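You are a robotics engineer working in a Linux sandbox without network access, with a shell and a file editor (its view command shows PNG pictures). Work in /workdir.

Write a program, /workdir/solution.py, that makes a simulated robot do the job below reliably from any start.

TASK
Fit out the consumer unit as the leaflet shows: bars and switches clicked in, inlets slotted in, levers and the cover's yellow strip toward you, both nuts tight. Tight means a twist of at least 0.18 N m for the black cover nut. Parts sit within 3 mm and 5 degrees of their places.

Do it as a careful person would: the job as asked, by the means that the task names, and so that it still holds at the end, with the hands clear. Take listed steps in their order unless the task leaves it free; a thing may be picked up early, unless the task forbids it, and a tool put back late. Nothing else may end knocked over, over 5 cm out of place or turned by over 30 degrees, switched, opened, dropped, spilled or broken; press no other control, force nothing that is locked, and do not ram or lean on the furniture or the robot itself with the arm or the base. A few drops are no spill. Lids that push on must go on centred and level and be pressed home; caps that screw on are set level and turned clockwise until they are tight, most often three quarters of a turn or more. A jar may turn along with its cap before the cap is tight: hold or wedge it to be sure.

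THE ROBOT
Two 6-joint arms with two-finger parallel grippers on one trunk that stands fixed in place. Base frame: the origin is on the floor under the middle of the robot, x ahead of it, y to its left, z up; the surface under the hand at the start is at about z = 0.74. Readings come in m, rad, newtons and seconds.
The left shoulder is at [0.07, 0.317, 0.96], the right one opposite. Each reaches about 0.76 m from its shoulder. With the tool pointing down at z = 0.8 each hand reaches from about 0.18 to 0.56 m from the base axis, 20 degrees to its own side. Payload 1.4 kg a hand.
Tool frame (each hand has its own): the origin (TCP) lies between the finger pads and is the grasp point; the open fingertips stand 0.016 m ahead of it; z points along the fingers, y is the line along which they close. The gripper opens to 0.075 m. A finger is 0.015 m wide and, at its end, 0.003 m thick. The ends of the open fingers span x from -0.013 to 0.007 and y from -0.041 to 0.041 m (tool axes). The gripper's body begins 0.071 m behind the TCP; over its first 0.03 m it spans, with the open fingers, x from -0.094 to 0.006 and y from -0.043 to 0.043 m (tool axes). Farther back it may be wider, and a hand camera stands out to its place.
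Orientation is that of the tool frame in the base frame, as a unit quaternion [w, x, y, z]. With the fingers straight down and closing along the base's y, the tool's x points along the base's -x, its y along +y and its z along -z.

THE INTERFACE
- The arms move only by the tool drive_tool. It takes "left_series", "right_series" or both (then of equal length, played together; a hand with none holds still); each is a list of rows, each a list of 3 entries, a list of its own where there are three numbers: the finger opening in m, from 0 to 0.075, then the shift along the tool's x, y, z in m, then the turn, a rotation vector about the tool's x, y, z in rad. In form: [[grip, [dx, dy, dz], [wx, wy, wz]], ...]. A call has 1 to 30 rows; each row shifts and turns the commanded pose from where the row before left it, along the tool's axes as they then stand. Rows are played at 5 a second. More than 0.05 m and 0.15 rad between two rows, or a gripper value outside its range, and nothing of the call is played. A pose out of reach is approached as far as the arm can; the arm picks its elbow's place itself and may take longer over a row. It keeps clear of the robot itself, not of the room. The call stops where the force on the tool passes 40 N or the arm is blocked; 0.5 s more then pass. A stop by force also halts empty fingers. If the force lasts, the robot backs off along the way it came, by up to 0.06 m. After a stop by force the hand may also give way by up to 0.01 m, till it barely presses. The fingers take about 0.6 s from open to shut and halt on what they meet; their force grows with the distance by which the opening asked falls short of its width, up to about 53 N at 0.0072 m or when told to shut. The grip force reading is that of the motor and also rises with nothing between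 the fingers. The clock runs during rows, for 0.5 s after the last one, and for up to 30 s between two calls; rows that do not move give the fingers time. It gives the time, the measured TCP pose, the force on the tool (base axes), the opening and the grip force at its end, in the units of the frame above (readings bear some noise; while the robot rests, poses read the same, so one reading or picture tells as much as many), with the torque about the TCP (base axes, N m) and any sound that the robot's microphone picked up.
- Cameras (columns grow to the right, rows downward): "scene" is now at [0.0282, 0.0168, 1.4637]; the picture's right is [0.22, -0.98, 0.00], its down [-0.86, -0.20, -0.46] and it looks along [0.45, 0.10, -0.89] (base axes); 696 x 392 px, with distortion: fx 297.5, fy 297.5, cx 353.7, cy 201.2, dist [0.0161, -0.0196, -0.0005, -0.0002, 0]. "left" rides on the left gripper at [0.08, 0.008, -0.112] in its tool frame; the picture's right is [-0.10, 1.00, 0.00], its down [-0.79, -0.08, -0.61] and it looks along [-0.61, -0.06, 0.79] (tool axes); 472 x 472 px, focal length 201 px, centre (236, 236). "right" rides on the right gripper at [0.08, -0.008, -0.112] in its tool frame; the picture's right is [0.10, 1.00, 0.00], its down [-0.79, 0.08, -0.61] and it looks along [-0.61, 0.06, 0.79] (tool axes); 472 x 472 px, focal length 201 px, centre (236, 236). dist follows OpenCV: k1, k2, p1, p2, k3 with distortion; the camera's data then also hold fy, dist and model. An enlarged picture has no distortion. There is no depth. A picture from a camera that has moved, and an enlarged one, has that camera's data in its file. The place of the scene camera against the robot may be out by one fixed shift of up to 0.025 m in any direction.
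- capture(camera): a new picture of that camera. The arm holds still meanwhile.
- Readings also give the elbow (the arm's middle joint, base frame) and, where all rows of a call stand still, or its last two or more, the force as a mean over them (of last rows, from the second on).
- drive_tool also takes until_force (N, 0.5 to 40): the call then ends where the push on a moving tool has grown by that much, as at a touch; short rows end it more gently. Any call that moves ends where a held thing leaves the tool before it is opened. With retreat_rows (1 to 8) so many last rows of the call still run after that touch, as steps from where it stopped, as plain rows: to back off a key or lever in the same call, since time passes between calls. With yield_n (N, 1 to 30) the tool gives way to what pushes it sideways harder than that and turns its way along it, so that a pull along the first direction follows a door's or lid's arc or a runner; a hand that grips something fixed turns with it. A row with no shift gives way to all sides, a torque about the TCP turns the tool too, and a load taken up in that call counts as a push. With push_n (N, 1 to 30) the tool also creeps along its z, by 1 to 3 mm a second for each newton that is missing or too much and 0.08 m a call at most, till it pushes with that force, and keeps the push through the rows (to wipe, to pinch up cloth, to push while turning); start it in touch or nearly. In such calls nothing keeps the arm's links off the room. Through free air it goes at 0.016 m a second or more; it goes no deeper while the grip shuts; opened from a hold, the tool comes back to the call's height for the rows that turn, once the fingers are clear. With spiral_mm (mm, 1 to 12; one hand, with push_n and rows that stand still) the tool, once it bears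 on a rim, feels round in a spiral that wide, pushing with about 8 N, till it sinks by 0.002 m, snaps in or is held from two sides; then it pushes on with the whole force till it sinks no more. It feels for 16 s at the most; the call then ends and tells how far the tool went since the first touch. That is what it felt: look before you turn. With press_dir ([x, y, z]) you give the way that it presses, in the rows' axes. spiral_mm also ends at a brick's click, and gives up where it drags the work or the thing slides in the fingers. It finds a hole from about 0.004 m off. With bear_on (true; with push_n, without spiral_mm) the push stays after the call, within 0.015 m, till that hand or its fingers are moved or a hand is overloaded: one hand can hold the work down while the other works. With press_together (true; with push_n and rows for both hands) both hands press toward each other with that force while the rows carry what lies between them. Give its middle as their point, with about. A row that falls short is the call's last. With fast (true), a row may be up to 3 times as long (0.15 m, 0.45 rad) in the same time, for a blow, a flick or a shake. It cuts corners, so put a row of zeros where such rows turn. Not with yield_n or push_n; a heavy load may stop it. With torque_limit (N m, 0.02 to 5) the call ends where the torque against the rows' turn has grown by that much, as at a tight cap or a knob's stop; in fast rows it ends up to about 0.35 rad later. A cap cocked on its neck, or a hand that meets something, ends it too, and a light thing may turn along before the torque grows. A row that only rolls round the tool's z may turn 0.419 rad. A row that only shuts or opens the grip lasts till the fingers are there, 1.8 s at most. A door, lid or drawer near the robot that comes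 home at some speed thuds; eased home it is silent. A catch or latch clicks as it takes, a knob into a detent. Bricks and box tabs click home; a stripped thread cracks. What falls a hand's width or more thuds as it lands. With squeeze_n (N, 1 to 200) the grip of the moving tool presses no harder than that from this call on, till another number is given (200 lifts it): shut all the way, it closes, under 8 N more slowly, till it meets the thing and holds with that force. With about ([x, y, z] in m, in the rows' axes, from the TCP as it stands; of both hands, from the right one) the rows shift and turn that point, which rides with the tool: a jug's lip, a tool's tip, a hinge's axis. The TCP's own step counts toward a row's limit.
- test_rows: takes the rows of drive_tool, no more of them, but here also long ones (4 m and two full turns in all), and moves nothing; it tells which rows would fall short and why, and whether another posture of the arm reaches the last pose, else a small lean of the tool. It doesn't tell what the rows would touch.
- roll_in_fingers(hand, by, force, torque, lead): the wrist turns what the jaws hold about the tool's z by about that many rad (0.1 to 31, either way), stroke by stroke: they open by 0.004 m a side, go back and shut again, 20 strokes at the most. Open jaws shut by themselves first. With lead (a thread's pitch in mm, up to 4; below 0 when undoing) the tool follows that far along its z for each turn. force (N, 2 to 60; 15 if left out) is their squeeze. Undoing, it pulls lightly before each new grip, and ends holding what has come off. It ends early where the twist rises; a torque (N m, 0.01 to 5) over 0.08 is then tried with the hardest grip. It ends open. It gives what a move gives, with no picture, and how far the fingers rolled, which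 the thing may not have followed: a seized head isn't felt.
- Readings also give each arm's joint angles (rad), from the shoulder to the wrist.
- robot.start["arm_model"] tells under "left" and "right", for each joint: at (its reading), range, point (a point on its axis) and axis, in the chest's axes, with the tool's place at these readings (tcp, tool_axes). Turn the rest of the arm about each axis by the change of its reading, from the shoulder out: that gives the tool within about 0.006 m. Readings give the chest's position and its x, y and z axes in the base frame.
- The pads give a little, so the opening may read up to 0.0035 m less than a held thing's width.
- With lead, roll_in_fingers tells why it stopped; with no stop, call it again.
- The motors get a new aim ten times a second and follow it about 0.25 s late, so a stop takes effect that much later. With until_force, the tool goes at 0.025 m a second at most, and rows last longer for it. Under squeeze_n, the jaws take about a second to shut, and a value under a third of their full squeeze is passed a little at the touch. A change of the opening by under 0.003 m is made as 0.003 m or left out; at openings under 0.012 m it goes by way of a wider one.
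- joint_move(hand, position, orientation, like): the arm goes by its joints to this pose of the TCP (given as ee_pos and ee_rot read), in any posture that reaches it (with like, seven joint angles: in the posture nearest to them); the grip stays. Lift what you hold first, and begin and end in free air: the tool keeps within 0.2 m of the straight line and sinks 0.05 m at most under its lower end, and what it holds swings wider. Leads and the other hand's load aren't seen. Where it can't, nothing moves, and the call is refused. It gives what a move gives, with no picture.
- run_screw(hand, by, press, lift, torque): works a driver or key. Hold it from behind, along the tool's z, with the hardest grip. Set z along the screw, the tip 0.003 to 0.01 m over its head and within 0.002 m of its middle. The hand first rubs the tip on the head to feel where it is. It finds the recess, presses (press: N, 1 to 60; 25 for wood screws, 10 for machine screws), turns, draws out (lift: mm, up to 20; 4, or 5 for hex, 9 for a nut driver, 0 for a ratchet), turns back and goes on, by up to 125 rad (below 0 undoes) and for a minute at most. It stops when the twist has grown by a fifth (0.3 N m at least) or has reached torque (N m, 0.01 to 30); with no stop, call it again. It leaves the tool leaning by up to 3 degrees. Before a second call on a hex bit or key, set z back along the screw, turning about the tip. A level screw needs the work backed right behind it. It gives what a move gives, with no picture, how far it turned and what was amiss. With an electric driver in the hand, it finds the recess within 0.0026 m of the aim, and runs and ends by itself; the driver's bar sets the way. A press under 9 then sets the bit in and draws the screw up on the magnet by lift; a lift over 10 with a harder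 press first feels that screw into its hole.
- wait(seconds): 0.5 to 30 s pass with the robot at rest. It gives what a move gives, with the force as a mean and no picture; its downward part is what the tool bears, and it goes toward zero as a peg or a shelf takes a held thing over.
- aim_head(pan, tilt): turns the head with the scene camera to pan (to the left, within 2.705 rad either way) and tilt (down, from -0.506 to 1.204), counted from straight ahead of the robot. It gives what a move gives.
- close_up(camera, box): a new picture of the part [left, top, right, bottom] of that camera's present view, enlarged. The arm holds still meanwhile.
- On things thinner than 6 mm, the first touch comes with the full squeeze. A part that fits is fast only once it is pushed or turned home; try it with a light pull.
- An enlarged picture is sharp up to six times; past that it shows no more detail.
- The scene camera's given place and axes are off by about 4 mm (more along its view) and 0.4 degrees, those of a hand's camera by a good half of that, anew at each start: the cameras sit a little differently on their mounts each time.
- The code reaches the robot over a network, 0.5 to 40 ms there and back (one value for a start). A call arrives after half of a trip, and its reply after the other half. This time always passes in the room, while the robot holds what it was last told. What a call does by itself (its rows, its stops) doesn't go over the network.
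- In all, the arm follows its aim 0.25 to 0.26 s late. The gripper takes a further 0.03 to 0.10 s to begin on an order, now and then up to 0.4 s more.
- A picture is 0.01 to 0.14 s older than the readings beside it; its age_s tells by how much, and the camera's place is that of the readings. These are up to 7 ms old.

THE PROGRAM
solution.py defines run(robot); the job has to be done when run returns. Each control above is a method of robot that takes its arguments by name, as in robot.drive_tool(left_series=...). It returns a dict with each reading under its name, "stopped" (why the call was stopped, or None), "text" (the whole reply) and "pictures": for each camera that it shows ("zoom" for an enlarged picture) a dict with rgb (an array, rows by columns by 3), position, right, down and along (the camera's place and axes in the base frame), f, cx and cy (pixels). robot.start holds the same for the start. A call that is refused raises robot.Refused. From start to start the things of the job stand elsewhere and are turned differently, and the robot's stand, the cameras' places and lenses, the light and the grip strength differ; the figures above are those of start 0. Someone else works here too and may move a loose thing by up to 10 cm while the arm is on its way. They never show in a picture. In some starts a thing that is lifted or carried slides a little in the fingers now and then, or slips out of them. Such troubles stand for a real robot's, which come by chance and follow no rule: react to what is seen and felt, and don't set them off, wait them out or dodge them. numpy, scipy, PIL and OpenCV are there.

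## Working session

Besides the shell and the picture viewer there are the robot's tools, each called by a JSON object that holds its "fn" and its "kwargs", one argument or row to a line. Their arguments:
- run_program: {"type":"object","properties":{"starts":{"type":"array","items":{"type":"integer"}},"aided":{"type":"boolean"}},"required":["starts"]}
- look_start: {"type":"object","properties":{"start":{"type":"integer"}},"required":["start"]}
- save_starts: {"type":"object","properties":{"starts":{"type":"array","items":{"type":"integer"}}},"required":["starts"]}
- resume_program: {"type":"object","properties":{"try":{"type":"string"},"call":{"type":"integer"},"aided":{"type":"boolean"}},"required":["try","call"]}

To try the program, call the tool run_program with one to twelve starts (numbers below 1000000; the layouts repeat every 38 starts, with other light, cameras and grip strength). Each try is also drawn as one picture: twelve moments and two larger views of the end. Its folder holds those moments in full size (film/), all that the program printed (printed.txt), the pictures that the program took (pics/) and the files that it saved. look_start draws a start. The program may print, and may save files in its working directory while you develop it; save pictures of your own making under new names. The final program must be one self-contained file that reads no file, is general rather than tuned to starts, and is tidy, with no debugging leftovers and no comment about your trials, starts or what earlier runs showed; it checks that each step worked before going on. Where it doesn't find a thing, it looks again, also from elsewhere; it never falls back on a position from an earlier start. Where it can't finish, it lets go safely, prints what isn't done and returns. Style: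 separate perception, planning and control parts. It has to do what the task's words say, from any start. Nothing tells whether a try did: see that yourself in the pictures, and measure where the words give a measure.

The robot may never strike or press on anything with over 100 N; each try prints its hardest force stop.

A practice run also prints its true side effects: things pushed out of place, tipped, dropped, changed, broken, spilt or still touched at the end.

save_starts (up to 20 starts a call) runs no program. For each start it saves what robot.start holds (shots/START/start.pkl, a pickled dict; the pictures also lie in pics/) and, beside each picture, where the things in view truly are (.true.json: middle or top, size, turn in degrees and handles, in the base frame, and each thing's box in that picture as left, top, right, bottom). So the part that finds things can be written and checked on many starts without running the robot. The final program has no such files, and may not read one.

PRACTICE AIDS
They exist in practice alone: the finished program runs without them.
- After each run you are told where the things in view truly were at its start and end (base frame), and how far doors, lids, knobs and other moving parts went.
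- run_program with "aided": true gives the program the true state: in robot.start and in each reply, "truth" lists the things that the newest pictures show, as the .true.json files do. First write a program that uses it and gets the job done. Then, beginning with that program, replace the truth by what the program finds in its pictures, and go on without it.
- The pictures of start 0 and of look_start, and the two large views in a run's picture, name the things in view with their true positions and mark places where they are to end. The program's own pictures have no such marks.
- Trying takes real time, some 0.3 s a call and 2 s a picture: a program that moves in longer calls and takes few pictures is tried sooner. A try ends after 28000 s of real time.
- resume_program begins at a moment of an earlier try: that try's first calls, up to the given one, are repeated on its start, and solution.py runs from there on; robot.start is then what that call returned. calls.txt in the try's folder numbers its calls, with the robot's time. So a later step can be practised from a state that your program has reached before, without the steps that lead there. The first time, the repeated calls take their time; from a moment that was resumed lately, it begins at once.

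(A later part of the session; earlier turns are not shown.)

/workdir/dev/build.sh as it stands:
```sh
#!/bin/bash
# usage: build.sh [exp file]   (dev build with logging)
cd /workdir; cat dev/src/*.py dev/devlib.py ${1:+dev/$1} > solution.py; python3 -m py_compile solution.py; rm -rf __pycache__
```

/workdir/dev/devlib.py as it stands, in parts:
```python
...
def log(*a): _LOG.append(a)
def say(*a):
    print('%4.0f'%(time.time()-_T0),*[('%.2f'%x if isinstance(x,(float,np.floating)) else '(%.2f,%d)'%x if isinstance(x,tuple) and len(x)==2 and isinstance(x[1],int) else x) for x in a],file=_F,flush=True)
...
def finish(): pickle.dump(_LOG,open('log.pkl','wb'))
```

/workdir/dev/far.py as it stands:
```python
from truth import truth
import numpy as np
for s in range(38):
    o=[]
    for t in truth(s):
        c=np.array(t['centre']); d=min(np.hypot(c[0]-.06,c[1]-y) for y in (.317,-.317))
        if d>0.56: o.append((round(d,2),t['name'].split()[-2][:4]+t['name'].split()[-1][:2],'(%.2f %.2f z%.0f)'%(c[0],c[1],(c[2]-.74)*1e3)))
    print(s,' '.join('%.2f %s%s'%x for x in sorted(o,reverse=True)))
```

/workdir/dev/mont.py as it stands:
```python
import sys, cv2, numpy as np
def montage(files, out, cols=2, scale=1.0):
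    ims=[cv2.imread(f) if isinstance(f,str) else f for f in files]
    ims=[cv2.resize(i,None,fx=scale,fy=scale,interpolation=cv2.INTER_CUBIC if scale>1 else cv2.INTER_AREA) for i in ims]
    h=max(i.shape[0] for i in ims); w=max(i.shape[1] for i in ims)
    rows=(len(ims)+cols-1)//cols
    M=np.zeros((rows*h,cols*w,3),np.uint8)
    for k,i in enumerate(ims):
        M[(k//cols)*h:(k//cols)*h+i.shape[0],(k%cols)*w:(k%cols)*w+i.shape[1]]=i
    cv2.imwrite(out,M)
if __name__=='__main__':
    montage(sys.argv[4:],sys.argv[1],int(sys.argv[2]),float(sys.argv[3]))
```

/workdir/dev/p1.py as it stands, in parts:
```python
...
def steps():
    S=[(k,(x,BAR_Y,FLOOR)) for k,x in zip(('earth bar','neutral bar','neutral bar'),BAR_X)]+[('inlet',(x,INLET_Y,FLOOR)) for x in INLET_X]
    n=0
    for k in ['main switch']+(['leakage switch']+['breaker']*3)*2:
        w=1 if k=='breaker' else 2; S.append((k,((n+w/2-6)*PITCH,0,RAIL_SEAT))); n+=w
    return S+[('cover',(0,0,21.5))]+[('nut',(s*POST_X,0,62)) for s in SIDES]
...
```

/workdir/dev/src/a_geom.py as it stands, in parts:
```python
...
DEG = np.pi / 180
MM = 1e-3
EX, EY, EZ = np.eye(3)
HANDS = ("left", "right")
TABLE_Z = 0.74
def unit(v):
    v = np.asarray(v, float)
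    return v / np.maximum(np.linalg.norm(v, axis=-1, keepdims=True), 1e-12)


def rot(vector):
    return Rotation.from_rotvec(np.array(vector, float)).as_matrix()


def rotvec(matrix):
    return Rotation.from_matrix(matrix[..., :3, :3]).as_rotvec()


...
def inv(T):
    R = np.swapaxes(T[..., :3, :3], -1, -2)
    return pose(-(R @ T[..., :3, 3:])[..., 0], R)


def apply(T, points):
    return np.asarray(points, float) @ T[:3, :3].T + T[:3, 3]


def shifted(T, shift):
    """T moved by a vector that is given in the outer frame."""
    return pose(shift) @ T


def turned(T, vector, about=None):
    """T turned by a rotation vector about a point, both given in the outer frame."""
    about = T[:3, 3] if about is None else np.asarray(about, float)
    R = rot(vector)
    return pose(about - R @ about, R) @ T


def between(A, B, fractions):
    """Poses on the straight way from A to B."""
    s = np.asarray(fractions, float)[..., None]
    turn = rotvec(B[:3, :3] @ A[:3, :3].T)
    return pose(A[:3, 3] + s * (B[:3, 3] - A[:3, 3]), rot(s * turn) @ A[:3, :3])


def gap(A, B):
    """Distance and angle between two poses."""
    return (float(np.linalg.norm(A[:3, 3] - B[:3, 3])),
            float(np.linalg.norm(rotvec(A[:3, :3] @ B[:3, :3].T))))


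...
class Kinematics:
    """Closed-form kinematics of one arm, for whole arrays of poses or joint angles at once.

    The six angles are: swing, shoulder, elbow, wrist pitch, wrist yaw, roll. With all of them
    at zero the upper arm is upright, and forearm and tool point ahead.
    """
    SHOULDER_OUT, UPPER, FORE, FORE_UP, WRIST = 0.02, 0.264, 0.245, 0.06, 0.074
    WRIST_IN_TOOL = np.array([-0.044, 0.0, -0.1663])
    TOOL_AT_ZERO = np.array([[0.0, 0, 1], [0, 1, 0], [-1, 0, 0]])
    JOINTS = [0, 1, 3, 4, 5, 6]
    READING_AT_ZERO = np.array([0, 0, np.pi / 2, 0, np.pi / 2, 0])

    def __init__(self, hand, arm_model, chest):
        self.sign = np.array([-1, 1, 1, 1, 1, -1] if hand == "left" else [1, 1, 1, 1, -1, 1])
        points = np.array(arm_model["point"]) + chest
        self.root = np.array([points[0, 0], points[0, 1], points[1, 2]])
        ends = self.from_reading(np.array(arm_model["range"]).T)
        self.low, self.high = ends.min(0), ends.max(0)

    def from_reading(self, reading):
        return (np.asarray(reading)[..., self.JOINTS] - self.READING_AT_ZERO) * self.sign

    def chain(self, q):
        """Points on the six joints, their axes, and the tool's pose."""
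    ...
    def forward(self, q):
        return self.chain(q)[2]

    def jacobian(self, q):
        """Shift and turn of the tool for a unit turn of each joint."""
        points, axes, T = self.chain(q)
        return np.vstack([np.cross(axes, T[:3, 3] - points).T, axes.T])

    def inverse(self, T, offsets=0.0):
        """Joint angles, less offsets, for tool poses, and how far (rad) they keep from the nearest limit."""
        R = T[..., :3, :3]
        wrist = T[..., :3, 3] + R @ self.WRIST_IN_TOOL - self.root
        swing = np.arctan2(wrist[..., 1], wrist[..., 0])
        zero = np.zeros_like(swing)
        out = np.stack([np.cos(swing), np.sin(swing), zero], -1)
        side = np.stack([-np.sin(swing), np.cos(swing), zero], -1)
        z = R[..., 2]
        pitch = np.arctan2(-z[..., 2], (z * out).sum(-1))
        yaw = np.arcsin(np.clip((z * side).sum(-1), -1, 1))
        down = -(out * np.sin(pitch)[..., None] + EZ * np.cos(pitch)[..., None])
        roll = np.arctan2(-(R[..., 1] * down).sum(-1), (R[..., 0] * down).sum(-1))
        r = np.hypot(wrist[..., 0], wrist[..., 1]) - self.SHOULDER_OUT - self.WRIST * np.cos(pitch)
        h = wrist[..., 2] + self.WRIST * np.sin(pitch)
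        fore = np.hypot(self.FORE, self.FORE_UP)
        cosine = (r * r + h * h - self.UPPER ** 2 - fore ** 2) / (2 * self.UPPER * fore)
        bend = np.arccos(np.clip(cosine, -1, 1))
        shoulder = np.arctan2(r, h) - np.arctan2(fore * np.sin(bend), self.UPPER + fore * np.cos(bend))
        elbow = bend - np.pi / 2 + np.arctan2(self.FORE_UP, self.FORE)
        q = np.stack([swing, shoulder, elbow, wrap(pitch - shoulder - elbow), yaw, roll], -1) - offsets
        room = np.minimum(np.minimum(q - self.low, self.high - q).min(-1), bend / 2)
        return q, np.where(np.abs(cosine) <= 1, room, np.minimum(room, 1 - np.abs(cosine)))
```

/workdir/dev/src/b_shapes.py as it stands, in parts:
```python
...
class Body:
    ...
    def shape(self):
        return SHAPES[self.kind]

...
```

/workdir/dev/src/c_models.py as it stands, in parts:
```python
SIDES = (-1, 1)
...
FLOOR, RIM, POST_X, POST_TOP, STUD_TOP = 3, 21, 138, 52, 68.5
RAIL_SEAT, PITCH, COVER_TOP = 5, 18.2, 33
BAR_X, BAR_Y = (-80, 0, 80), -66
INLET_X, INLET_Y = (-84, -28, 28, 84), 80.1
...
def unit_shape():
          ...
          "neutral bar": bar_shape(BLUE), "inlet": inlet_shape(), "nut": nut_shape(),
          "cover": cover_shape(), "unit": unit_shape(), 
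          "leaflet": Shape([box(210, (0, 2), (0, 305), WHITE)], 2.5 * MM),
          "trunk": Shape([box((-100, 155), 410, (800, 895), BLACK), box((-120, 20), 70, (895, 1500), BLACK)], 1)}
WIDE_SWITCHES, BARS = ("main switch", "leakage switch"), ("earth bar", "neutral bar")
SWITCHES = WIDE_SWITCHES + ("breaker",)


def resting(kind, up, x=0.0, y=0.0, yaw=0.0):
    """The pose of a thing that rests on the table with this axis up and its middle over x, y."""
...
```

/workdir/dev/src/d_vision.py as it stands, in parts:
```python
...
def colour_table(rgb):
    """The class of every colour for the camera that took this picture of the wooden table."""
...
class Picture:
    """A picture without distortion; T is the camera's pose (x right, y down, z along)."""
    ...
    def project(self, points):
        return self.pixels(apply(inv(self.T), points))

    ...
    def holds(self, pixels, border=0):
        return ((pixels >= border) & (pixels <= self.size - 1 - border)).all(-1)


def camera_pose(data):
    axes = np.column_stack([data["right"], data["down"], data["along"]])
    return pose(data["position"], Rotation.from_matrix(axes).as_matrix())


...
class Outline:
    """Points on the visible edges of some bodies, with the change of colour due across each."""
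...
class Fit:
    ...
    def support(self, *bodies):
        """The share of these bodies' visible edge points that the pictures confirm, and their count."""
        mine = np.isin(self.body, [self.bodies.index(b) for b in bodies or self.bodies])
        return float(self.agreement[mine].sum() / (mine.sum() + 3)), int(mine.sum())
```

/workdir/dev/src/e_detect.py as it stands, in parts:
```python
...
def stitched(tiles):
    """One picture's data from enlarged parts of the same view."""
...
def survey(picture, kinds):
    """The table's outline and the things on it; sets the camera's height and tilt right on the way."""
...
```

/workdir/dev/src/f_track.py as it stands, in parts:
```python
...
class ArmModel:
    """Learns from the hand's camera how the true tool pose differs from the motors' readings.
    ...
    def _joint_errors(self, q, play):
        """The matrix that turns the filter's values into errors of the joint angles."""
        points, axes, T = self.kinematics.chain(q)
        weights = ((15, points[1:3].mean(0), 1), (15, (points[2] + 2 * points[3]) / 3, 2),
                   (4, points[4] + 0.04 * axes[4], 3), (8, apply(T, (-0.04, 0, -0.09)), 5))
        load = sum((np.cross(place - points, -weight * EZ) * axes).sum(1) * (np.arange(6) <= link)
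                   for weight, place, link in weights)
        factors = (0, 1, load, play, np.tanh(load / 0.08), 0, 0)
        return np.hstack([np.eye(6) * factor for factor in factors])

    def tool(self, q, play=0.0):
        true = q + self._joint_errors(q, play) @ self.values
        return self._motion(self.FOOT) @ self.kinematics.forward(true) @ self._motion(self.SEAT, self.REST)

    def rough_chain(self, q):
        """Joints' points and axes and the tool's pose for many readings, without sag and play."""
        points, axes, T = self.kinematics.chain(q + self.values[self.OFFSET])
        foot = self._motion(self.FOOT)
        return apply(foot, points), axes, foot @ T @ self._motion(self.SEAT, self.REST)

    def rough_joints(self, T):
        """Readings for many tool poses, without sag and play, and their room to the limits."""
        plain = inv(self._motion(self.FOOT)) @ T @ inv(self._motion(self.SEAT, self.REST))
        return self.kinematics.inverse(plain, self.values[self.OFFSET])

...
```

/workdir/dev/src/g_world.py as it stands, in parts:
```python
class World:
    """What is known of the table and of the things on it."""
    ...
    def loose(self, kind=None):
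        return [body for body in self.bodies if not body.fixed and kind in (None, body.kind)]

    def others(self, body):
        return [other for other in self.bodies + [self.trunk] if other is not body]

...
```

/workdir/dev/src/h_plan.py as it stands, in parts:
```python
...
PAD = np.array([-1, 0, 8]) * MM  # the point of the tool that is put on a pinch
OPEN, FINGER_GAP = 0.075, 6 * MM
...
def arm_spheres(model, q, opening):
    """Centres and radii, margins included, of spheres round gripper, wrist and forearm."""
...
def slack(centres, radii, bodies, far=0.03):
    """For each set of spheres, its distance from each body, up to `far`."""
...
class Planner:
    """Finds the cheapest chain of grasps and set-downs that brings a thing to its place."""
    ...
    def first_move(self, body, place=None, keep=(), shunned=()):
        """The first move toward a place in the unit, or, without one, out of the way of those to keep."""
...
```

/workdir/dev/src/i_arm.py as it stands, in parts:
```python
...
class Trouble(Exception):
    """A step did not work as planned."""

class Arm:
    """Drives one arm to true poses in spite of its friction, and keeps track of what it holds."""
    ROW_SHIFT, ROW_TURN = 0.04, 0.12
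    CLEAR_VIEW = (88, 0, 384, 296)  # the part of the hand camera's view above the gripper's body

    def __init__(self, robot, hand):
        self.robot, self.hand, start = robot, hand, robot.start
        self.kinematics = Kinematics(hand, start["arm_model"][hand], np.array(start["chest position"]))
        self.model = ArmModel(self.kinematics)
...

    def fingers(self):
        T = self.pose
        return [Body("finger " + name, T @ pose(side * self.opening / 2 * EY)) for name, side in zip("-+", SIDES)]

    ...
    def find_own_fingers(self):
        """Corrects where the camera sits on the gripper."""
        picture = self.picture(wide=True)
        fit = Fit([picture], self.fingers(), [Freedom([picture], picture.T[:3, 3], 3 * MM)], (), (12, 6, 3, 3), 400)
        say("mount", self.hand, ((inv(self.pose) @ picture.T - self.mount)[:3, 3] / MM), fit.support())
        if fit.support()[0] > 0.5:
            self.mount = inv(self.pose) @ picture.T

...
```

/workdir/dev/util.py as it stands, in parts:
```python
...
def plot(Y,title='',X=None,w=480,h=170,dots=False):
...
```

```bash
cd /workdir/dev
python3 - <<'E'
import re
p='src/a_geom.py'; s=open(p).read()
s=s.replace('''    def inverse(self, T, offsets=0.0):''','''    def weight_torques(self, q):
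        """The torques that the arm's own weight puts on its joints."""
        points, axes, T = self.chain(q)
        weights = ((15, points[1:3].mean(0), 1), (15, (points[2] + 2 * points[3]) / 3, 2),
                   (4, points[4] + 0.04 * axes[4], 3), (8, apply(T, (-0.04, 0, -0.09)), 5))
        return sum((np.cross(place - points, -weight * EZ) * axes).sum(1) * (np.arange(6) <= link)
                   for weight, place, link in weights)

    def give(self, q, point):
        """How far each joint gives for a newton along x, y and z at a point of the tool."""
        points, axes, T = self.chain(q)
        return np.cross(axes, apply(T, point) - points) / self.STIFFNESS[:, None]

    def inverse(self, T, offsets=0.0):''')
s=s.replace('''    JOINTS = [0, 1, 3, 4, 5, 6]
''','''    STIFFNESS = np.array([80.0, 80, 80, 10, 10, 10])
    JOINTS = [0, 1, 3, 4, 5, 6]
''')
open(p,'w').write(s)
p='src/f_track.py'; s=open(p).read()
a=s.index("        points, axes, T = self.kinematics.chain(q)\n        weights"); b=s.index("        factors = (0, 1, load")
s=s[:a]+"        load = self.kinematics.weight_torques(q)\n"+s[b:]
open(p,'w').write(s)
p='src/c_models.py'; s=open(p).read()
s=s.replace('''SWITCHES = WIDE_SWITCHES + ("breaker",)
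''','''SWITCHES = WIDE_SWITCHES + ("breaker",)
WEIGHTS = {"main switch": 2.0, "leakage switch": 2.0, "breaker": 1.1, "earth bar": 0.5, "neutral bar": 0.5,
           "inlet": 0.2, "nut": 0.1, "cover": 2.5}
''').replace('unit_shape(), \n','unit_shape(),\n')
open(p,'w').write(s)
p='src/h_plan.py'; s=open(p).read()
s+='''

class Router:
    """Finds a way through free air for one arm and what it holds."""
    MARGIN = 0.025

    def __init__(self, world, model, opening, load):
        self.bodies, self.model, self.opening = world.others(None), model, opening
        self.load = load  # points on the held thing, in the tool's frame
        self.low, self.high = model.kinematics.low + 0.04, model.kinematics.high - 0.04
        self.low[2] = max(self.low[2], -1.22)

    def _spheres(self, q):
        centres, radii = arm_spheres(self.model, q, np.full(len(q), self.opening))
        T = self.model.rough_chain(q)[2]
        load = self.load @ np.swapaxes(T[:, :3, :3], 1, 2) + T[:, None, :3, 3]
        return np.concatenate([centres, load], 1), np.r_[radii, np.zeros(len(self.load))]

    def _lifted(self, q, height):
        """A posture above this one with nothing lower than the height, leaning outward if need be."""
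        centres, radii = self._spheres(q[None])
        rise = max(TABLE_Z + height - (centres[0, :, 2] - radii).min(), 0)
        T = shifted(self.model.rough_chain(q)[2], rise * EZ)
        out = np.array([np.cos(q[0]), np.sin(q[0]), 0])
        options = [shifted(turned(T, lean * np.cross(out, EZ)), -0.04 * lean * out) for lean in np.arange(0, 1, 0.04)]
        joints, room = self.model.rough_joints(np.array(options))
        return np.clip(joints[np.minimum(room, 0.06).argmax()], self.low, self.high)

    def _judge(self, corners):
        """The way through these corners, rounded off, and by how much it lacks room."""
        way = np.vstack([np.linspace(a, b, 3 + int(np.abs(b - a) @ (14, 14, 12, 7, 6, 4)), endpoint=False)
                         for a, b in zip(corners, corners[1:])] + [corners[-1]])
        way[1:-1] = (way[:-2] + 4 * way[1:-1] + way[2:]) / 6
        centres, radii = self._spheres(way)
        room = np.minimum(slack(centres, radii, self.bodies, self.MARGIN).min(1), (centres[..., 2] - radii).min(1) - TABLE_Z)
        need = self.MARGIN
        for end in (0, -1):
            away = np.linalg.norm(centres - centres[end], axis=2).min(1)
            need = np.minimum(need, room[end] - 3 * MM + 0.3 * np.maximum(away - 0.03, 0))
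        return way, np.maximum(need - room, 0).sum()

    def way(self, start, goal):
        """Joint angles from start to goal, or None."""
        random, best, least = np.random.default_rng(0), None, np.inf
        for trial in range(250):
            if trial < 3:
                corners = np.array([start] + [self._lifted(q, 0.115 + 0.04 * trial) for q in (start, goal)] + [goal])
                corners = np.insert(corners, 2, corners[1:3].mean(0), 0)
            else:
                corners = best.copy()
                k = random.integers(1, 4)
                corners[k] = np.clip(corners[k] + random.normal(0, random.choice((0.05, 0.15, 0.4)), 6), self.low, self.high)
            way, lack = self._judge(corners)
            if lack < 2 * MM:
                return way
            if lack < least:
                best, least = corners, lack
        return None
'''
open(p,'w').write(s)

p='src/i_arm.py'; s=open(p).read()
a=s.index("class Arm:"); b=s.index("    def fingers(self):")
s=s[:a]+'''class Lag:
    """Learns how far the command has to lead each joint.

    A Kalman filter holds six values each for: a plain offset, friction, friction that grows with
    the load, and sag under the load; its last value is the weight of the held thing.
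    """
    SPREAD = np.r_[[0.002] * 6, [0.003] * 6, [0.03] * 6, [0.03] * 6, 0]
    JITTER = np.diag([0.55 * MM] * 3 + [0.002] * 3)  # of the tool's command

    def __init__(self, kinematics):
        self.kinematics = kinematics
        self.values = np.r_[[0] * 6, 0.006, 0.007, 0.007, 0.009, 0.009, 0.007, [0.05] * 6, [0] * 7]
        self.covariance = np.diag(self.SPREAD ** 2)

    def _terms(self, q, lead, centre):
        load = self.kinematics.weight_torques(q) / self.kinematics.STIFFNESS
        return np.column_stack([np.eye(6), np.diag(lead), np.diag(lead * np.abs(load)), np.diag(load),
                                self.kinematics.give(q, centre)[:, 2]])

    def predict(self, q, lead, centre):
        return self._terms(q, lead, centre) @ self.values

    def learn(self, q, lead, centre, lag, sliding_joints):
        H = self._terms(q, lead, centre)[sliding_joints]
        jitter = np.linalg.solve(self.kinematics.jacobian(q), self.JITTER)[sliding_joints]
        spread = H @ self.covariance @ H.T + jitter @ jitter.T + 0.0015 ** 2 * np.eye(len(H))
        surprise = lag[sliding_joints] - H @ self.values
        gain = np.linalg.solve(spread, H @ self.covariance).T / max(1, surprise @ np.linalg.solve(spread, surprise) / 25)
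        self.values += gain @ surprise
        self.covariance += np.diag(0.003 * self.SPREAD ** 2) - gain @ H @ self.covariance

    def restart(self, which, value, spread):
        """Sets some of the values anew."""
        self.values[which], self.covariance[which], self.covariance[:, which] = value, 0, 0
        self.covariance[which, which] = spread ** 2


class Arm:
    """Drives one arm to true poses in spite of its friction, and keeps track of what it holds."""
    ROW_SHIFT, ROW_TURN = 0.04, 0.13
    CLEAR_VIEW = (88, 0, 384, 296)  # the part of the hand camera's view above the gripper's body

    def __init__(self, robot, hand):
        self.robot, self.hand, start = robot, hand, robot.start
        self.kinematics = Kinematics(hand, start["arm_model"][hand], np.array(start["chest position"]))
        self.model, self.lag = ArmModel(self.kinematics), Lag(self.kinematics)
        self.q, self.play = self.kinematics.from_reading(start[hand + "_joint angles"]), np.zeros(6)
        self.sounds = ""
        self.note(start)
        self.mount = inv(self.read_pose) @ camera_pose(start["pictures"][hand])
        self.command, self.sent, self.grip = self.q, self.read_pose, OPEN
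        self.colours = None
        self.held, self.hold = None, np.eye(4)

    def note(self, reply):
        q = self.kinematics.from_reading(reply[self.hand + "_joint angles"])
        self.model.moved(q - self.q)
        self.q, self.reply = q, reply
        self.opening = reply[self.hand + "_gripper_width"]
        self.force = np.array(reply[self.hand + "_wrist_force"])
        rotation = Rotation.from_quat(np.roll(reply[self.hand + "_ee_rot"], -1))
        self.read_pose = pose(reply[self.hand + "_ee_pos"], rotation.as_matrix())

    @property
    def pose(self):
        return self.model.tool(self.q, self.play)

    @property
    def held_pose(self):
        return self.pose @ self.hold

    def take(self, body):
        """Notes that the hand now holds this body, or nothing."""
        self.held, self.hold = body, inv(self.pose) @ body.T if body else np.eye(4)
        weight = WEIGHTS[body.kind] if body else 0
        self.lag.restart([-1], weight, 0.3 * weight)

    def jump(self, q):
        """Goes to these joint angles by the robot's own way; only for free air."""
        T = self.kinematics.forward(q)
        quaternion = np.roll(Rotation.from_matrix(T[:3, :3]).as_quat(), 1)
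        self.play = np.clip(self.play + (q - self.q) / ArmModel.HALF_PLAY, -1, 1)
        self.note(self.robot.joint_move(hand=self.hand, position=T[:3, 3].tolist(), orientation=quaternion.tolist()))
        self.command, self.sent = np.array(q), T
        self.lag.restart(range(6), 0, 0.001)

    def lose_command(self):
        """Notes that the robot has set its command by itself, near the pose that it reads."""
        self.command, self.sent = self.q, self.kinematics.forward(self.q)
        self.lag.restart(range(6), 0, 0.015)

    def send(self, commands, **options):
        """Plays commanded joint angles as rows of the tool; rows count to four decimals."""
        rows = []
        for T in self.kinematics.forward(commands):
            count = int(max(np.divide(gap(self.sent, T), (0.049, 0.148)))) + 1
            for part in between(self.sent, T, np.arange(1, count + 1) / count):
                step = inv(self.sent) @ part
                twist = np.r_[step[:3, 3], rotvec(step)].round(4)
                twist *= np.abs(twist).max() > 1.5e-4
                self.sent = self.sent @ pose(twist[:3], rot(twist[3:]))
                rows.append([float(self.grip), twist[:3].tolist(), twist[3:].tolist()])
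        self.command = commands[-1]
        for first in range(0, len(rows), 30):
            self.note(self.robot.drive_tool(**{self.hand + "_series": rows[first:first + 30]}, **options))
            if self.reply["stopped"]:
                self.lose_command()
                raise Trouble("the %s arm was stopped: %s" % (self.hand, self.reply["stopped"]))

    def follow(self, way, speed=1.0, touching=False):
        """Brings the joints' readings along a way, easing in and out and leading them by their friction."""
        way = np.vstack([self.q, way])
        poses = self.kinematics.forward(way)
        lengths = [max(np.divide(gap(a, b), (self.ROW_SHIFT, self.ROW_TURN))) for a, b in zip(poses, poses[1:])]
        along = np.cumsum([0] + lengths)
        count = int(along[-1] / speed) + 4
        pace = np.minimum(np.minimum(np.arange(count), np.arange(count)[::-1]) + 0.5, 3)
        stops = along[-1] * np.cumsum(np.r_[0, pace]) / pace.sum()
        rows = np.column_stack([np.interp(stops, along, joint) for joint in way.T])
        centre = apply(self.hold, self.held.shape.middle) if self.held else PAD
        middle, full = (self.lag.predict(self.q, np.full(6, lead), centre) for lead in (0, 1))
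        lead, commands = np.clip((self.command - self.q - middle) / (full - middle), -0.5, 0.5), []
        for before, after in zip(rows, rows[1:]):
            lead = np.clip(lead + (after - before) / 0.0015, -1, 1)
            self.play = np.clip(self.play + (after - before) / ArmModel.HALF_PLAY, -1, 1)
            commands.append(after + self.lag.predict(after, lead, centre))
        self.send(commands)
        moved = (self.q - rows[0]) * lead > 0.006
        self.play = np.clip(self.play - (rows[-1] - self.q) / ArmModel.HALF_PLAY * ~moved, -1, 1)
        log("follow", self.hand, rows[0], rows[-1], self.q, self.command, lead, len(commands), touching, self.held and self.held.kind, self.lag.values.copy())
        if not touching:
            self.lag.learn(self.q, lead, centre, self.command - self.q, moved & (np.abs(lead) == 1))

    def joints_for(self, T):
        """The readings at which the tool gets to T from here, with the play taken up on the way."""
        change = self.model.joints(T, self.play) - self.q
        q = self.model.joints(T, np.where(np.abs(change) > 0.001, np.sign(change), self.play))
        return np.clip(q, self.kinematics.low + 0.02, self.kinematics.high - 0.02)

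    def move(self, *poses, speed=0.3, touching=False):
        """Brings the tool through these poses in straight lines."""
        way = []
        for A, B in zip((self.pose,) + poses, poses):
            count = int(max(np.divide(gap(A, B), (0.015, 0.2)))) + 1
            way += [self.joints_for(step) for step in between(A, B, np.arange(1, count + 1) / count)]
        self.follow(way, speed, touching)

    def push(self, force, point=PAD):
        """Adds a force at a point of the tool to what the tool bears on."""
        self.send(np.linspace(self.command, self.command + self.kinematics.give(self.q, point) @ force, 3)[1:])

    def set_grip(self, opening, **options):
        self.grip = min(opening, OPEN)
        self.send([self.command], **options)

'''+s[b:]
open(p,'w').write(s)
E
cat >> devlib.py <<'E'
class Spy:
    STD=('clock','left_','right_','chest','head pan','left joints allow','right joints allow')
    def __init__(s,r): s.r=r; s.start=r.start; s.Refused=r.Refused; s.n=0
    def __getattr__(s,name):
        def call(**k):
            s.n+=1; rep=getattr(s.r,name)(**k)
            if name not in ('capture','close_up','test_rows'):
                odd=[l for l in rep['text'].split('\n') if not l.startswith(s.STD)]
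                if odd: say('   !!',s.n,name,' | '.join(odd)[:400],[k for k in rep if not k.startswith(s.STD+('text','stopped','pictures'))])
            return rep
        return call
E
sed -n 1,20p ../runs/010_start38/printed.txt; python3 - <<'E'
import pickle,numpy as np
d=pickle.load(open('/workdir/shots/0/start.pkl','rb')); print(list(d)); print(np.array(d['arm_model']['left']['range']))
E
```

```text
['stopped', 'text', 'clock', 'left_ee_pos', 'left_ee_rot', 'left_wrist_force', 'left_ft_torque', 'left_gripper_width', 'left_gripper_force', 'left_joint angles', 'left_elbow', 'right_ee_pos', 'right_ee_rot', 'right_wrist_force', 'right_ft_torque', 'right_gripper_width', 'right_gripper_force', 'right_joint angles', 'right_elbow', 'chest position', 'chest axes', 'head pan, tilt', 'pictures', 'arm_model']
[[-2.58309  3.01942]
 [-1.53589  2.05949]
 [ 0.       0.     ]
 [ 0.03491  3.05433]
 [-1.53589  1.53589]
 [ 0.03491  3.10669]
 [-2.05949  2.05949]]
```

```bash
cd /workdir/dev; cat > src/j_job.py <<'E'


# ======================================================================================
# Control: the job
# ======================================================================================

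Step = collections.namedtuple("Step", "name kind place mouth")  # mouth: the height at which it meets its guides


def leaflet_steps():
    """The parts in the leaflet's order, with their places in the unit's frame."""
    rows = [(kind, (x, BAR_Y, FLOOR), 6) for kind, x in zip(("earth bar", "neutral bar", "neutral bar"), BAR_X)]
    rows += [("inlet", (x, INLET_Y, FLOOR), 24.2) for x in INLET_X]
    used = 0
    for kind in ["main switch"] + (["leakage switch"] + ["breaker"] * 3) * 2:
        modules = 2 if kind in WIDE_SWITCHES else 1
        rows.append((kind, ((used + modules / 2 - 6) * PITCH, 0, RAIL_SEAT), 5.5))
        used += modules
    rows += [("cover", (0, 0, 21.5), 16.5)] + [("nut", (side * POST_X, 0, STUD_TOP - 6), 6) for side in SIDES]
    return [Step("%s (part %d)" % (kind, k + 1), kind, pose(np.array(place) * MM), mouth * MM)
            for k, (kind, place, mouth) in enumerate(rows)]


def raised(T, height):
    return shifted(T, height * EZ)


class Job:
    PARKED = (115 * DEG, 0.05, 0.2, 1.3, 0, 0)
    TRIAL_POSTURES = ((-0.5, 0.05, 0.3, 1.2, 0, 0), (-0.75, 0.25, 0.2, 1.1, 0, 1.3), (-0.7, 0.3, 0.2, 0.9, 0.45, 0.5),
                      (-0.3, 0.2, 0.3, 0.9, -0.4, -1.2), (0.1, 0, 0.55, 0.5, 0, -0.3))

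    def __init__(self, robot):
        self.robot, self.steps = robot, leaflet_steps()
        self.arms = {hand: Arm(robot, hand) for hand in HANDS}
        self.arm, self.known_arms = None, []

    def begin(self):
        for arm in self.arms.values():
            arm.jump(self.posture(arm, self.PARKED))
        picture = self.scene_picture()
        self.world = World(*survey(picture, [step.kind for step in self.steps]))
        say("survey", len(self.world.bodies), keep(picture, Outline(picture, self.world.bodies)))
        self.planner = Planner(self.world, {hand: arm.model for hand, arm in self.arms.items()})

    @staticmethod
    def posture(arm, left_angles):
        return np.array(left_angles) * (1 if arm.hand == "left" else (-1, 1, 1, 1, -1, -1))

    def scene_picture(self):
        self.robot.aim_head(pan=0, tilt=1.05)
        whole = Picture(self.robot.capture(camera="scene")["pictures"]["scene"], None)
        ends = np.clip(whole.project([(0.9, 0, TABLE_Z + 0.07), (0.15, 0, TABLE_Z)])[:, 1], 0, whole.size[1])
        rows, columns = np.linspace(*ends, 4).astype(int).tolist(), np.linspace(0, whole.size[0], 5).astype(int).tolist()
        data = stitched([self.robot.close_up(camera="scene", box=[left, top, right, bottom])["pictures"]["zoom"]
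                         for top, bottom in zip(rows, rows[1:]) for left, right in zip(columns, columns[1:])])
        return Picture(data, colour_table(data["rgb"]))

    def use(self, hand):
        """Makes this hand the working one; the other keeps out of the way."""
        if self.arm and self.arm.hand != hand:
            self.travel(self.posture(self.arm, self.PARKED))
        self.arm = self.arms.get(hand)
        if self.arm and self.arm not in self.known_arms:
            for angles in self.TRIAL_POSTURES:
                self.travel(self.posture(self.arm, angles))
                if self.arm.colours is None:
                    self.arm.find_own_fingers()
                self.arm.look(self.world, wide=True)
            self.known_arms.append(self.arm)

    def travel(self, q):
        arm = self.arm
        load = apply(arm.hold, arm.held.shape.points[:150]) if arm.held else np.zeros((0, 3))
        way = Router(self.world, arm.model, max(arm.opening, arm.grip), load).way(arm.q, q)
        if way is None:
            raise Trouble("there is no free way for the %s arm" % arm.hand)
        arm.follow(way)

    def look(self):
        return self.arm.look(self.world)

    def carry(self, *poses, **options):
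        """Brings the held thing through these poses."""
        self.arm.move(*(T @ inv(self.arm.hold) for T in poses), **options)

    def off(self, T):
        """Where the held thing is in the frame of a pose."""
        return (inv(T) @ self.arm.held_pose)[:3, 3]

    def pick(self, body, move):
        grasp = inv(body.T) @ move.pick
        self.use(move.hand)
        arm = self.arm
        arm.grip = min(move.width + 2 * FINGER_GAP, OPEN)
        self.travel(arm.joints_for(raised(body.T @ grasp, Planner.LIFT)))
        self.look()
        arm.move(raised(body.T @ grasp, 0.035), body.T @ grasp)
        self.look()
        say("  at", err(body.T @ grasp, arm.pose))
        if gap(arm.pose, body.T @ grasp)[0] > 1.5 * MM:
            arm.move(body.T @ grasp)
        arm.set_grip(0)
        if not -4 * MM < arm.opening - move.width < 2 * MM:
            raise Trouble("the fingers did not close on the %s" % body.kind)
        self.world.bodies.remove(body)
        arm.take(body)
        arm.move(raised(arm.pose, Planner.LIFT))
        self.look()
        say("  hold", err(np.eye(4), arm.hold @ grasp), arm.opening / MM, 'w', arm.lag.values[-1])

    def let_go(self):
        arm, body = self.arm, self.arm.held
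        body.T = arm.held_pose
        arm.set_grip(arm.opening + 2 * FINGER_GAP)
        arm.take(None)
        self.world.bodies.append(body)
        arm.move(raised(arm.pose, Planner.LIFT))

    def set_down(self, move):
        arm, body = self.arm, self.arm.held
        self.travel(arm.joints_for(raised(move.place, Planner.LIFT)))
        self.look()
        T = move.place @ arm.hold
        T = raised(T, TABLE_Z - MM - apply(T, body.shape.corners)[..., 2].min())
        self.carry(T, touching=True)
        say("  down", err(T, arm.held_pose), 'w', arm.lag.values[-1])
        self.let_go()
        body.T = shifted(move.target, (body.middle - apply(move.target, body.shape.middle)) * (1, 1, 0))
        say("  rests", self.look().support(body))

    def mount(self, step, move):
        arm, body, seat = self.arm, self.arm.held, move.target
        aside = self.world.unit.T[:3, 0] * 3.5 * MM * (body.kind in SWITCHES)
        self.travel(arm.joints_for(shifted(seat @ inv(arm.hold), 2 * aside + Planner.LIFT * EZ)))
        self.look()
        if body.kind in SWITCHES:
            self.carry(shifted(seat, aside + 0.035 * EZ), raised(seat, 0.03))
        else:
            self.carry(raised(seat, step.mouth + 0.012))
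        self.look()
        say("  hover", err(seat, arm.held_pose), 'w', arm.lag.values[-1])
        for attempt in range(5):
            self.carry(raised(seat, step.mouth + 4 * MM), raised(seat, step.mouth - 7 * MM), speed=0.1, touching=True)
            say("  mouth", err(seat, arm.held_pose))
            if self.off(seat)[2] < step.mouth - 3.5 * MM or step.mouth < 0.01:
                break
            self.look()
            say("  stuck", err(seat, arm.held_pose))
            self.carry(raised(seat, step.mouth + 8 * MM))
            self.look()
        if step.mouth > 0.01:
            self.carry(raised(seat, -MM), speed=0.15, touching=True)
        self.look()
        say("  seat", err(seat, arm.held_pose))
        for k in range(5 if step.mouth < 0.01 else 2):
            arm.push(-4 * EZ)
            say("  press", 4 * k + 4, err(seat, arm.held_pose), arm.force)
        self.carry(seat, touching=True)
        self.look()
        say("  eased", err(seat, arm.held_pose))
        self.carry(raised(seat, 0.012), touching=True)
        say("  pulled", err(seat, arm.held_pose), arm.force)
        self.carry(raised(seat, -MM), touching=True)
        self.let_go()
        body.T, body.fixed = seat, True
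        say("  sits", self.look().support(body))

    def choose(self, step):
        place = self.world.unit.T @ step.place
        options = [(move, body) for body in self.world.loose(step.kind) if (move := self.planner.first_move(body, place))]
        if not options:
            raise Trouble("no %s is within reach" % step.kind)
        move, body = min(options, key=lambda option: option[0].cost)
        keep = []
        while move and move.blockers:
            keep.append(body)
            body = move.blockers[0]
            move = self.planner.first_move(body, None, keep)
        if not move:
            raise Trouble("a %s is in the way" % body.kind)
        return body, move

    def bring(self, step):
        for _ in range(8):
            body, move = self.choose(step)
            say(step.name, "call", self.robot.n, body.kind, body.middle / MM, move.hand, move.cost, "final" * int(move.final), 'tilt %.0f' % (np.arccos(-move.pick[2, 2]) / DEG), move.width / MM)
            self.pick(body, move)
            if move.final:
                return self.mount(step, move)
            self.set_down(move)
E
cat >> devlib.py <<'E'
def err(A,B): D=inv(A)@B; return np.r_[D[:3,3]/MM,rotvec(D)/DEG]
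E
cat > exp8.py <<'E'

def run(robot):
  job=Job(Spy(robot))
  try:
    job.begin()
    for k in [0,1,2,3,4,8,9]: job.bring(job.steps[k])
  except Exception: say(traceback.format_exc())
  finish()
E
./build.sh exp8.py
```

```text
(no output)
```

{"fn": "run_program", "kwargs": {
  "starts": [39]
}}

```text
start 39: the program ran to its end; ended at 65 s after 48 calls; force stops 0; side effects: cu bar0 is still touched; picture: runs/013_start39/film.png
truly, at the start (base frame, m): cable inlet middle [0.284, -0.128, 0.758], turned 36.0 degrees; cable inlet middle [0.33, 0.034, 0.758], turned -116.0 degrees; cable inlet middle [0.291, -0.05, 0.758], turned -121.0 degrees; cable inlet middle [0.28, 0.126, 0.758], turned 31.0 degrees; white front cover middle [0.416, -0.488, 0.763], turned -41.0 degrees; red main switch middle [0.472, 0.44, 0.758], turned 33.0 degrees; blue earth leakage switch middle [0.564, 0.279, 0.758], turned -79.0 degrees; narrow circuit breaker middle [0.545, 0.075, 0.776], turned -115.0 degrees; narrow circuit breaker middle [0.433, 0.315, 0.776], turned -108.0 degrees; narrow circuit breaker middle [0.446, 0.271, 0.776], turned -94.0 degrees; blue earth leakage switch middle [0.611, 0.386, 0.758], turned -174.0 degrees; narrow circuit breaker middle [0.445, 0.232, 0.776], turned -102.0 degrees; narrow circuit breaker middle [0.502, 0.152, 0.776], turned -83.0 degrees; narrow circuit breaker middle [0.412, 0.107, 0.776], turned -105.0 degrees; green earth bar middle [0.646, 0.226, 0.746], turned 25.0 degrees; blue neutral bar middle [0.348, 0.266, 0.746], turned 163.0 degrees
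truly, at the end (base frame, m): cable inlet middle [0.284, -0.128, 0.758], turned 36.0 degrees; cable inlet middle [0.33, 0.034, 0.758], turned -116.0 degrees; cable inlet middle [0.291, -0.05, 0.758], turned -121.0 degrees; cable inlet middle [0.28, 0.126, 0.758], turned 31.0 degrees; white front cover middle [0.416, -0.488, 0.763], turned -41.0 degrees; red main switch middle [0.472, 0.44, 0.758], turned 33.0 degrees; blue earth leakage switch middle [0.564, 0.279, 0.758], turned -79.0 degrees; narrow circuit breaker middle [0.545, 0.075, 0.776], turned -115.0 degrees; narrow circuit breaker middle [0.433, 0.315, 0.776], turned -108.0 degrees; narrow circuit breaker middle [0.446, 0.271, 0.776], turned -94.0 degrees; blue earth leakage switch middle [0.611, 0.386, 0.758], turned -174.0 degrees; narrow circuit breaker middle [0.445, 0.232, 0.776], turned -102.0 degrees; narrow circuit breaker middle [0.502, 0.152, 0.776], turned -83.0 degrees; narrow circuit breaker middle [0.412, 0.107, 0.776], turned -105.0 degrees; green earth bar middle [0.338, 0.493, 0.746], turned -162.0 degrees; blue neutral bar middle [0.348, 0.266, 0.746], turned 163.0 degrees
```

```bash
cat /workdir/runs/013*/log.txt | grep -v "look #" | cut -c1-260
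```

```text
  12 survey 21 #1
  12 earth bar (part 1) call 16 earth bar [628.7 231.1 746.5] left 4.19  tilt 35 60.00
  18 mount left [ 0.1  0.1 -3.8] (0.90,151)
  32   at [  1.9 -11.5  -9.1  -0.4  -0.5   0.6]
  37   hold [-2.8 14.2  7.6 -0.1  0.3  0.0] 59.00 w 0.46
  47   down [ 0.9 -0.2 -0.8  0.2  0.0  0.3] w 0.45
  49   rests (0.55,131)
  50 earth bar (part 1) call 42 earth bar [292.7 497.0 746.5] left 2.70  tilt 35 60.00
  54   at [ 6.4 -4.4 -9.5  0.4  1.3  0.3]
  56 Traceback (most recent call last):
  File "solution.py", line 1776, in run
    for k in [0,1,2,3,4,8,9]: job.bring(job.steps[k])
                              ~~~~~~~~~^^^^^^^^^^^^^^
  File "solution.py", line 1734, in bring
    self.pick(body, move)
    ~~~~~~~~~^^^^^^^^^^^^
  File "solution.py", line 1651, in pick
    raise Trouble("the fingers did not close on the %s" % body.kind)
<run_path>.Trouble: the fingers did not close on the earth bar
```

```bash
cd /workdir; cat runs/013*/log.txt | head -22 | cut -c1-200; cat > dev/mv.sh <<'E'
#!/bin/bash
# mv.sh RUNGLOB cols scale n...
d=$(ls -d /workdir/runs/$1* | head -1); c=$2; s=$3; shift 3; f=""; for n in "$@"; do f="$f $d/v/$(printf %03d $n).jpg"; done
python3 /workdir/dev/mont.py /tmp/m.png $c $s $f
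E
chmod +x dev/mv.sh; dev/mv.sh 013 3 0.5 7 8 9 11 12 13
```

```text
  12 survey 21 #1
  12 earth bar (part 1) call 16 earth bar [628.7 231.1 746.5] left 4.19  tilt 35 60.00
  18 mount left [ 0.1  0.1 -3.8] (0.90,151)
  18   look #2 l (0.86,2199) R corr [-18.6  -1.2   1.3] 4.1
  21   look #3 l (0.84,1540) R corr [-0.3 -1.4 -0.9] 1.1
  23   look #4 l (0.86,2317)  corr [-1.2 -0.7 -0.7] 0.0
  25   look #5 l (0.86,1583)  corr [-0.8  0.4 -0.3] 0.4
  27   look #6 l (0.92,1323)  corr [-0.1 -1.4 -0.7] 0.6
  30   look #7 l (0.26,684) R corr [0.0 0.0 0.0] 0.0
  32   look #8 l (0.21,260) R corr [0.0 0.0 0.0] 0.0
  32   at [  1.9 -11.5  -9.1  -0.4  -0.5   0.6]
  37   look #9 l (0.25,651) R corr [0.0 0.0 0.0] 0.0 held (0.14,84)
  37   hold [-2.8 14.2  7.6 -0.1  0.3  0.0] 59.00 w 0.46
  45   look #10 l (0.14,86) R corr [0.0 0.0 0.0] 0.0 held (0.14,86)
  47   down [ 0.9 -0.2 -0.8  0.2  0.0  0.3] w 0.45
  49   look #11 l (0.55,131)  corr [ 1.5 -2.2 -0.8] 0.3
  49   rests (0.55,131)
  50 earth bar (part 1) call 42 earth bar [292.7 497.0 746.5] left 2.70  tilt 35 60.00
  52   look #12 l (0.73,465)  corr [-1.1 -0.8 -1.1] 0.1
  54   look #13 l (0.72,267)  corr [ 0.8  0.7 -0.2] 0.1
  54   at [ 6.4 -4.4 -9.5  0.4  1.3  0.3]
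  56 Traceback (most recent call last):
```

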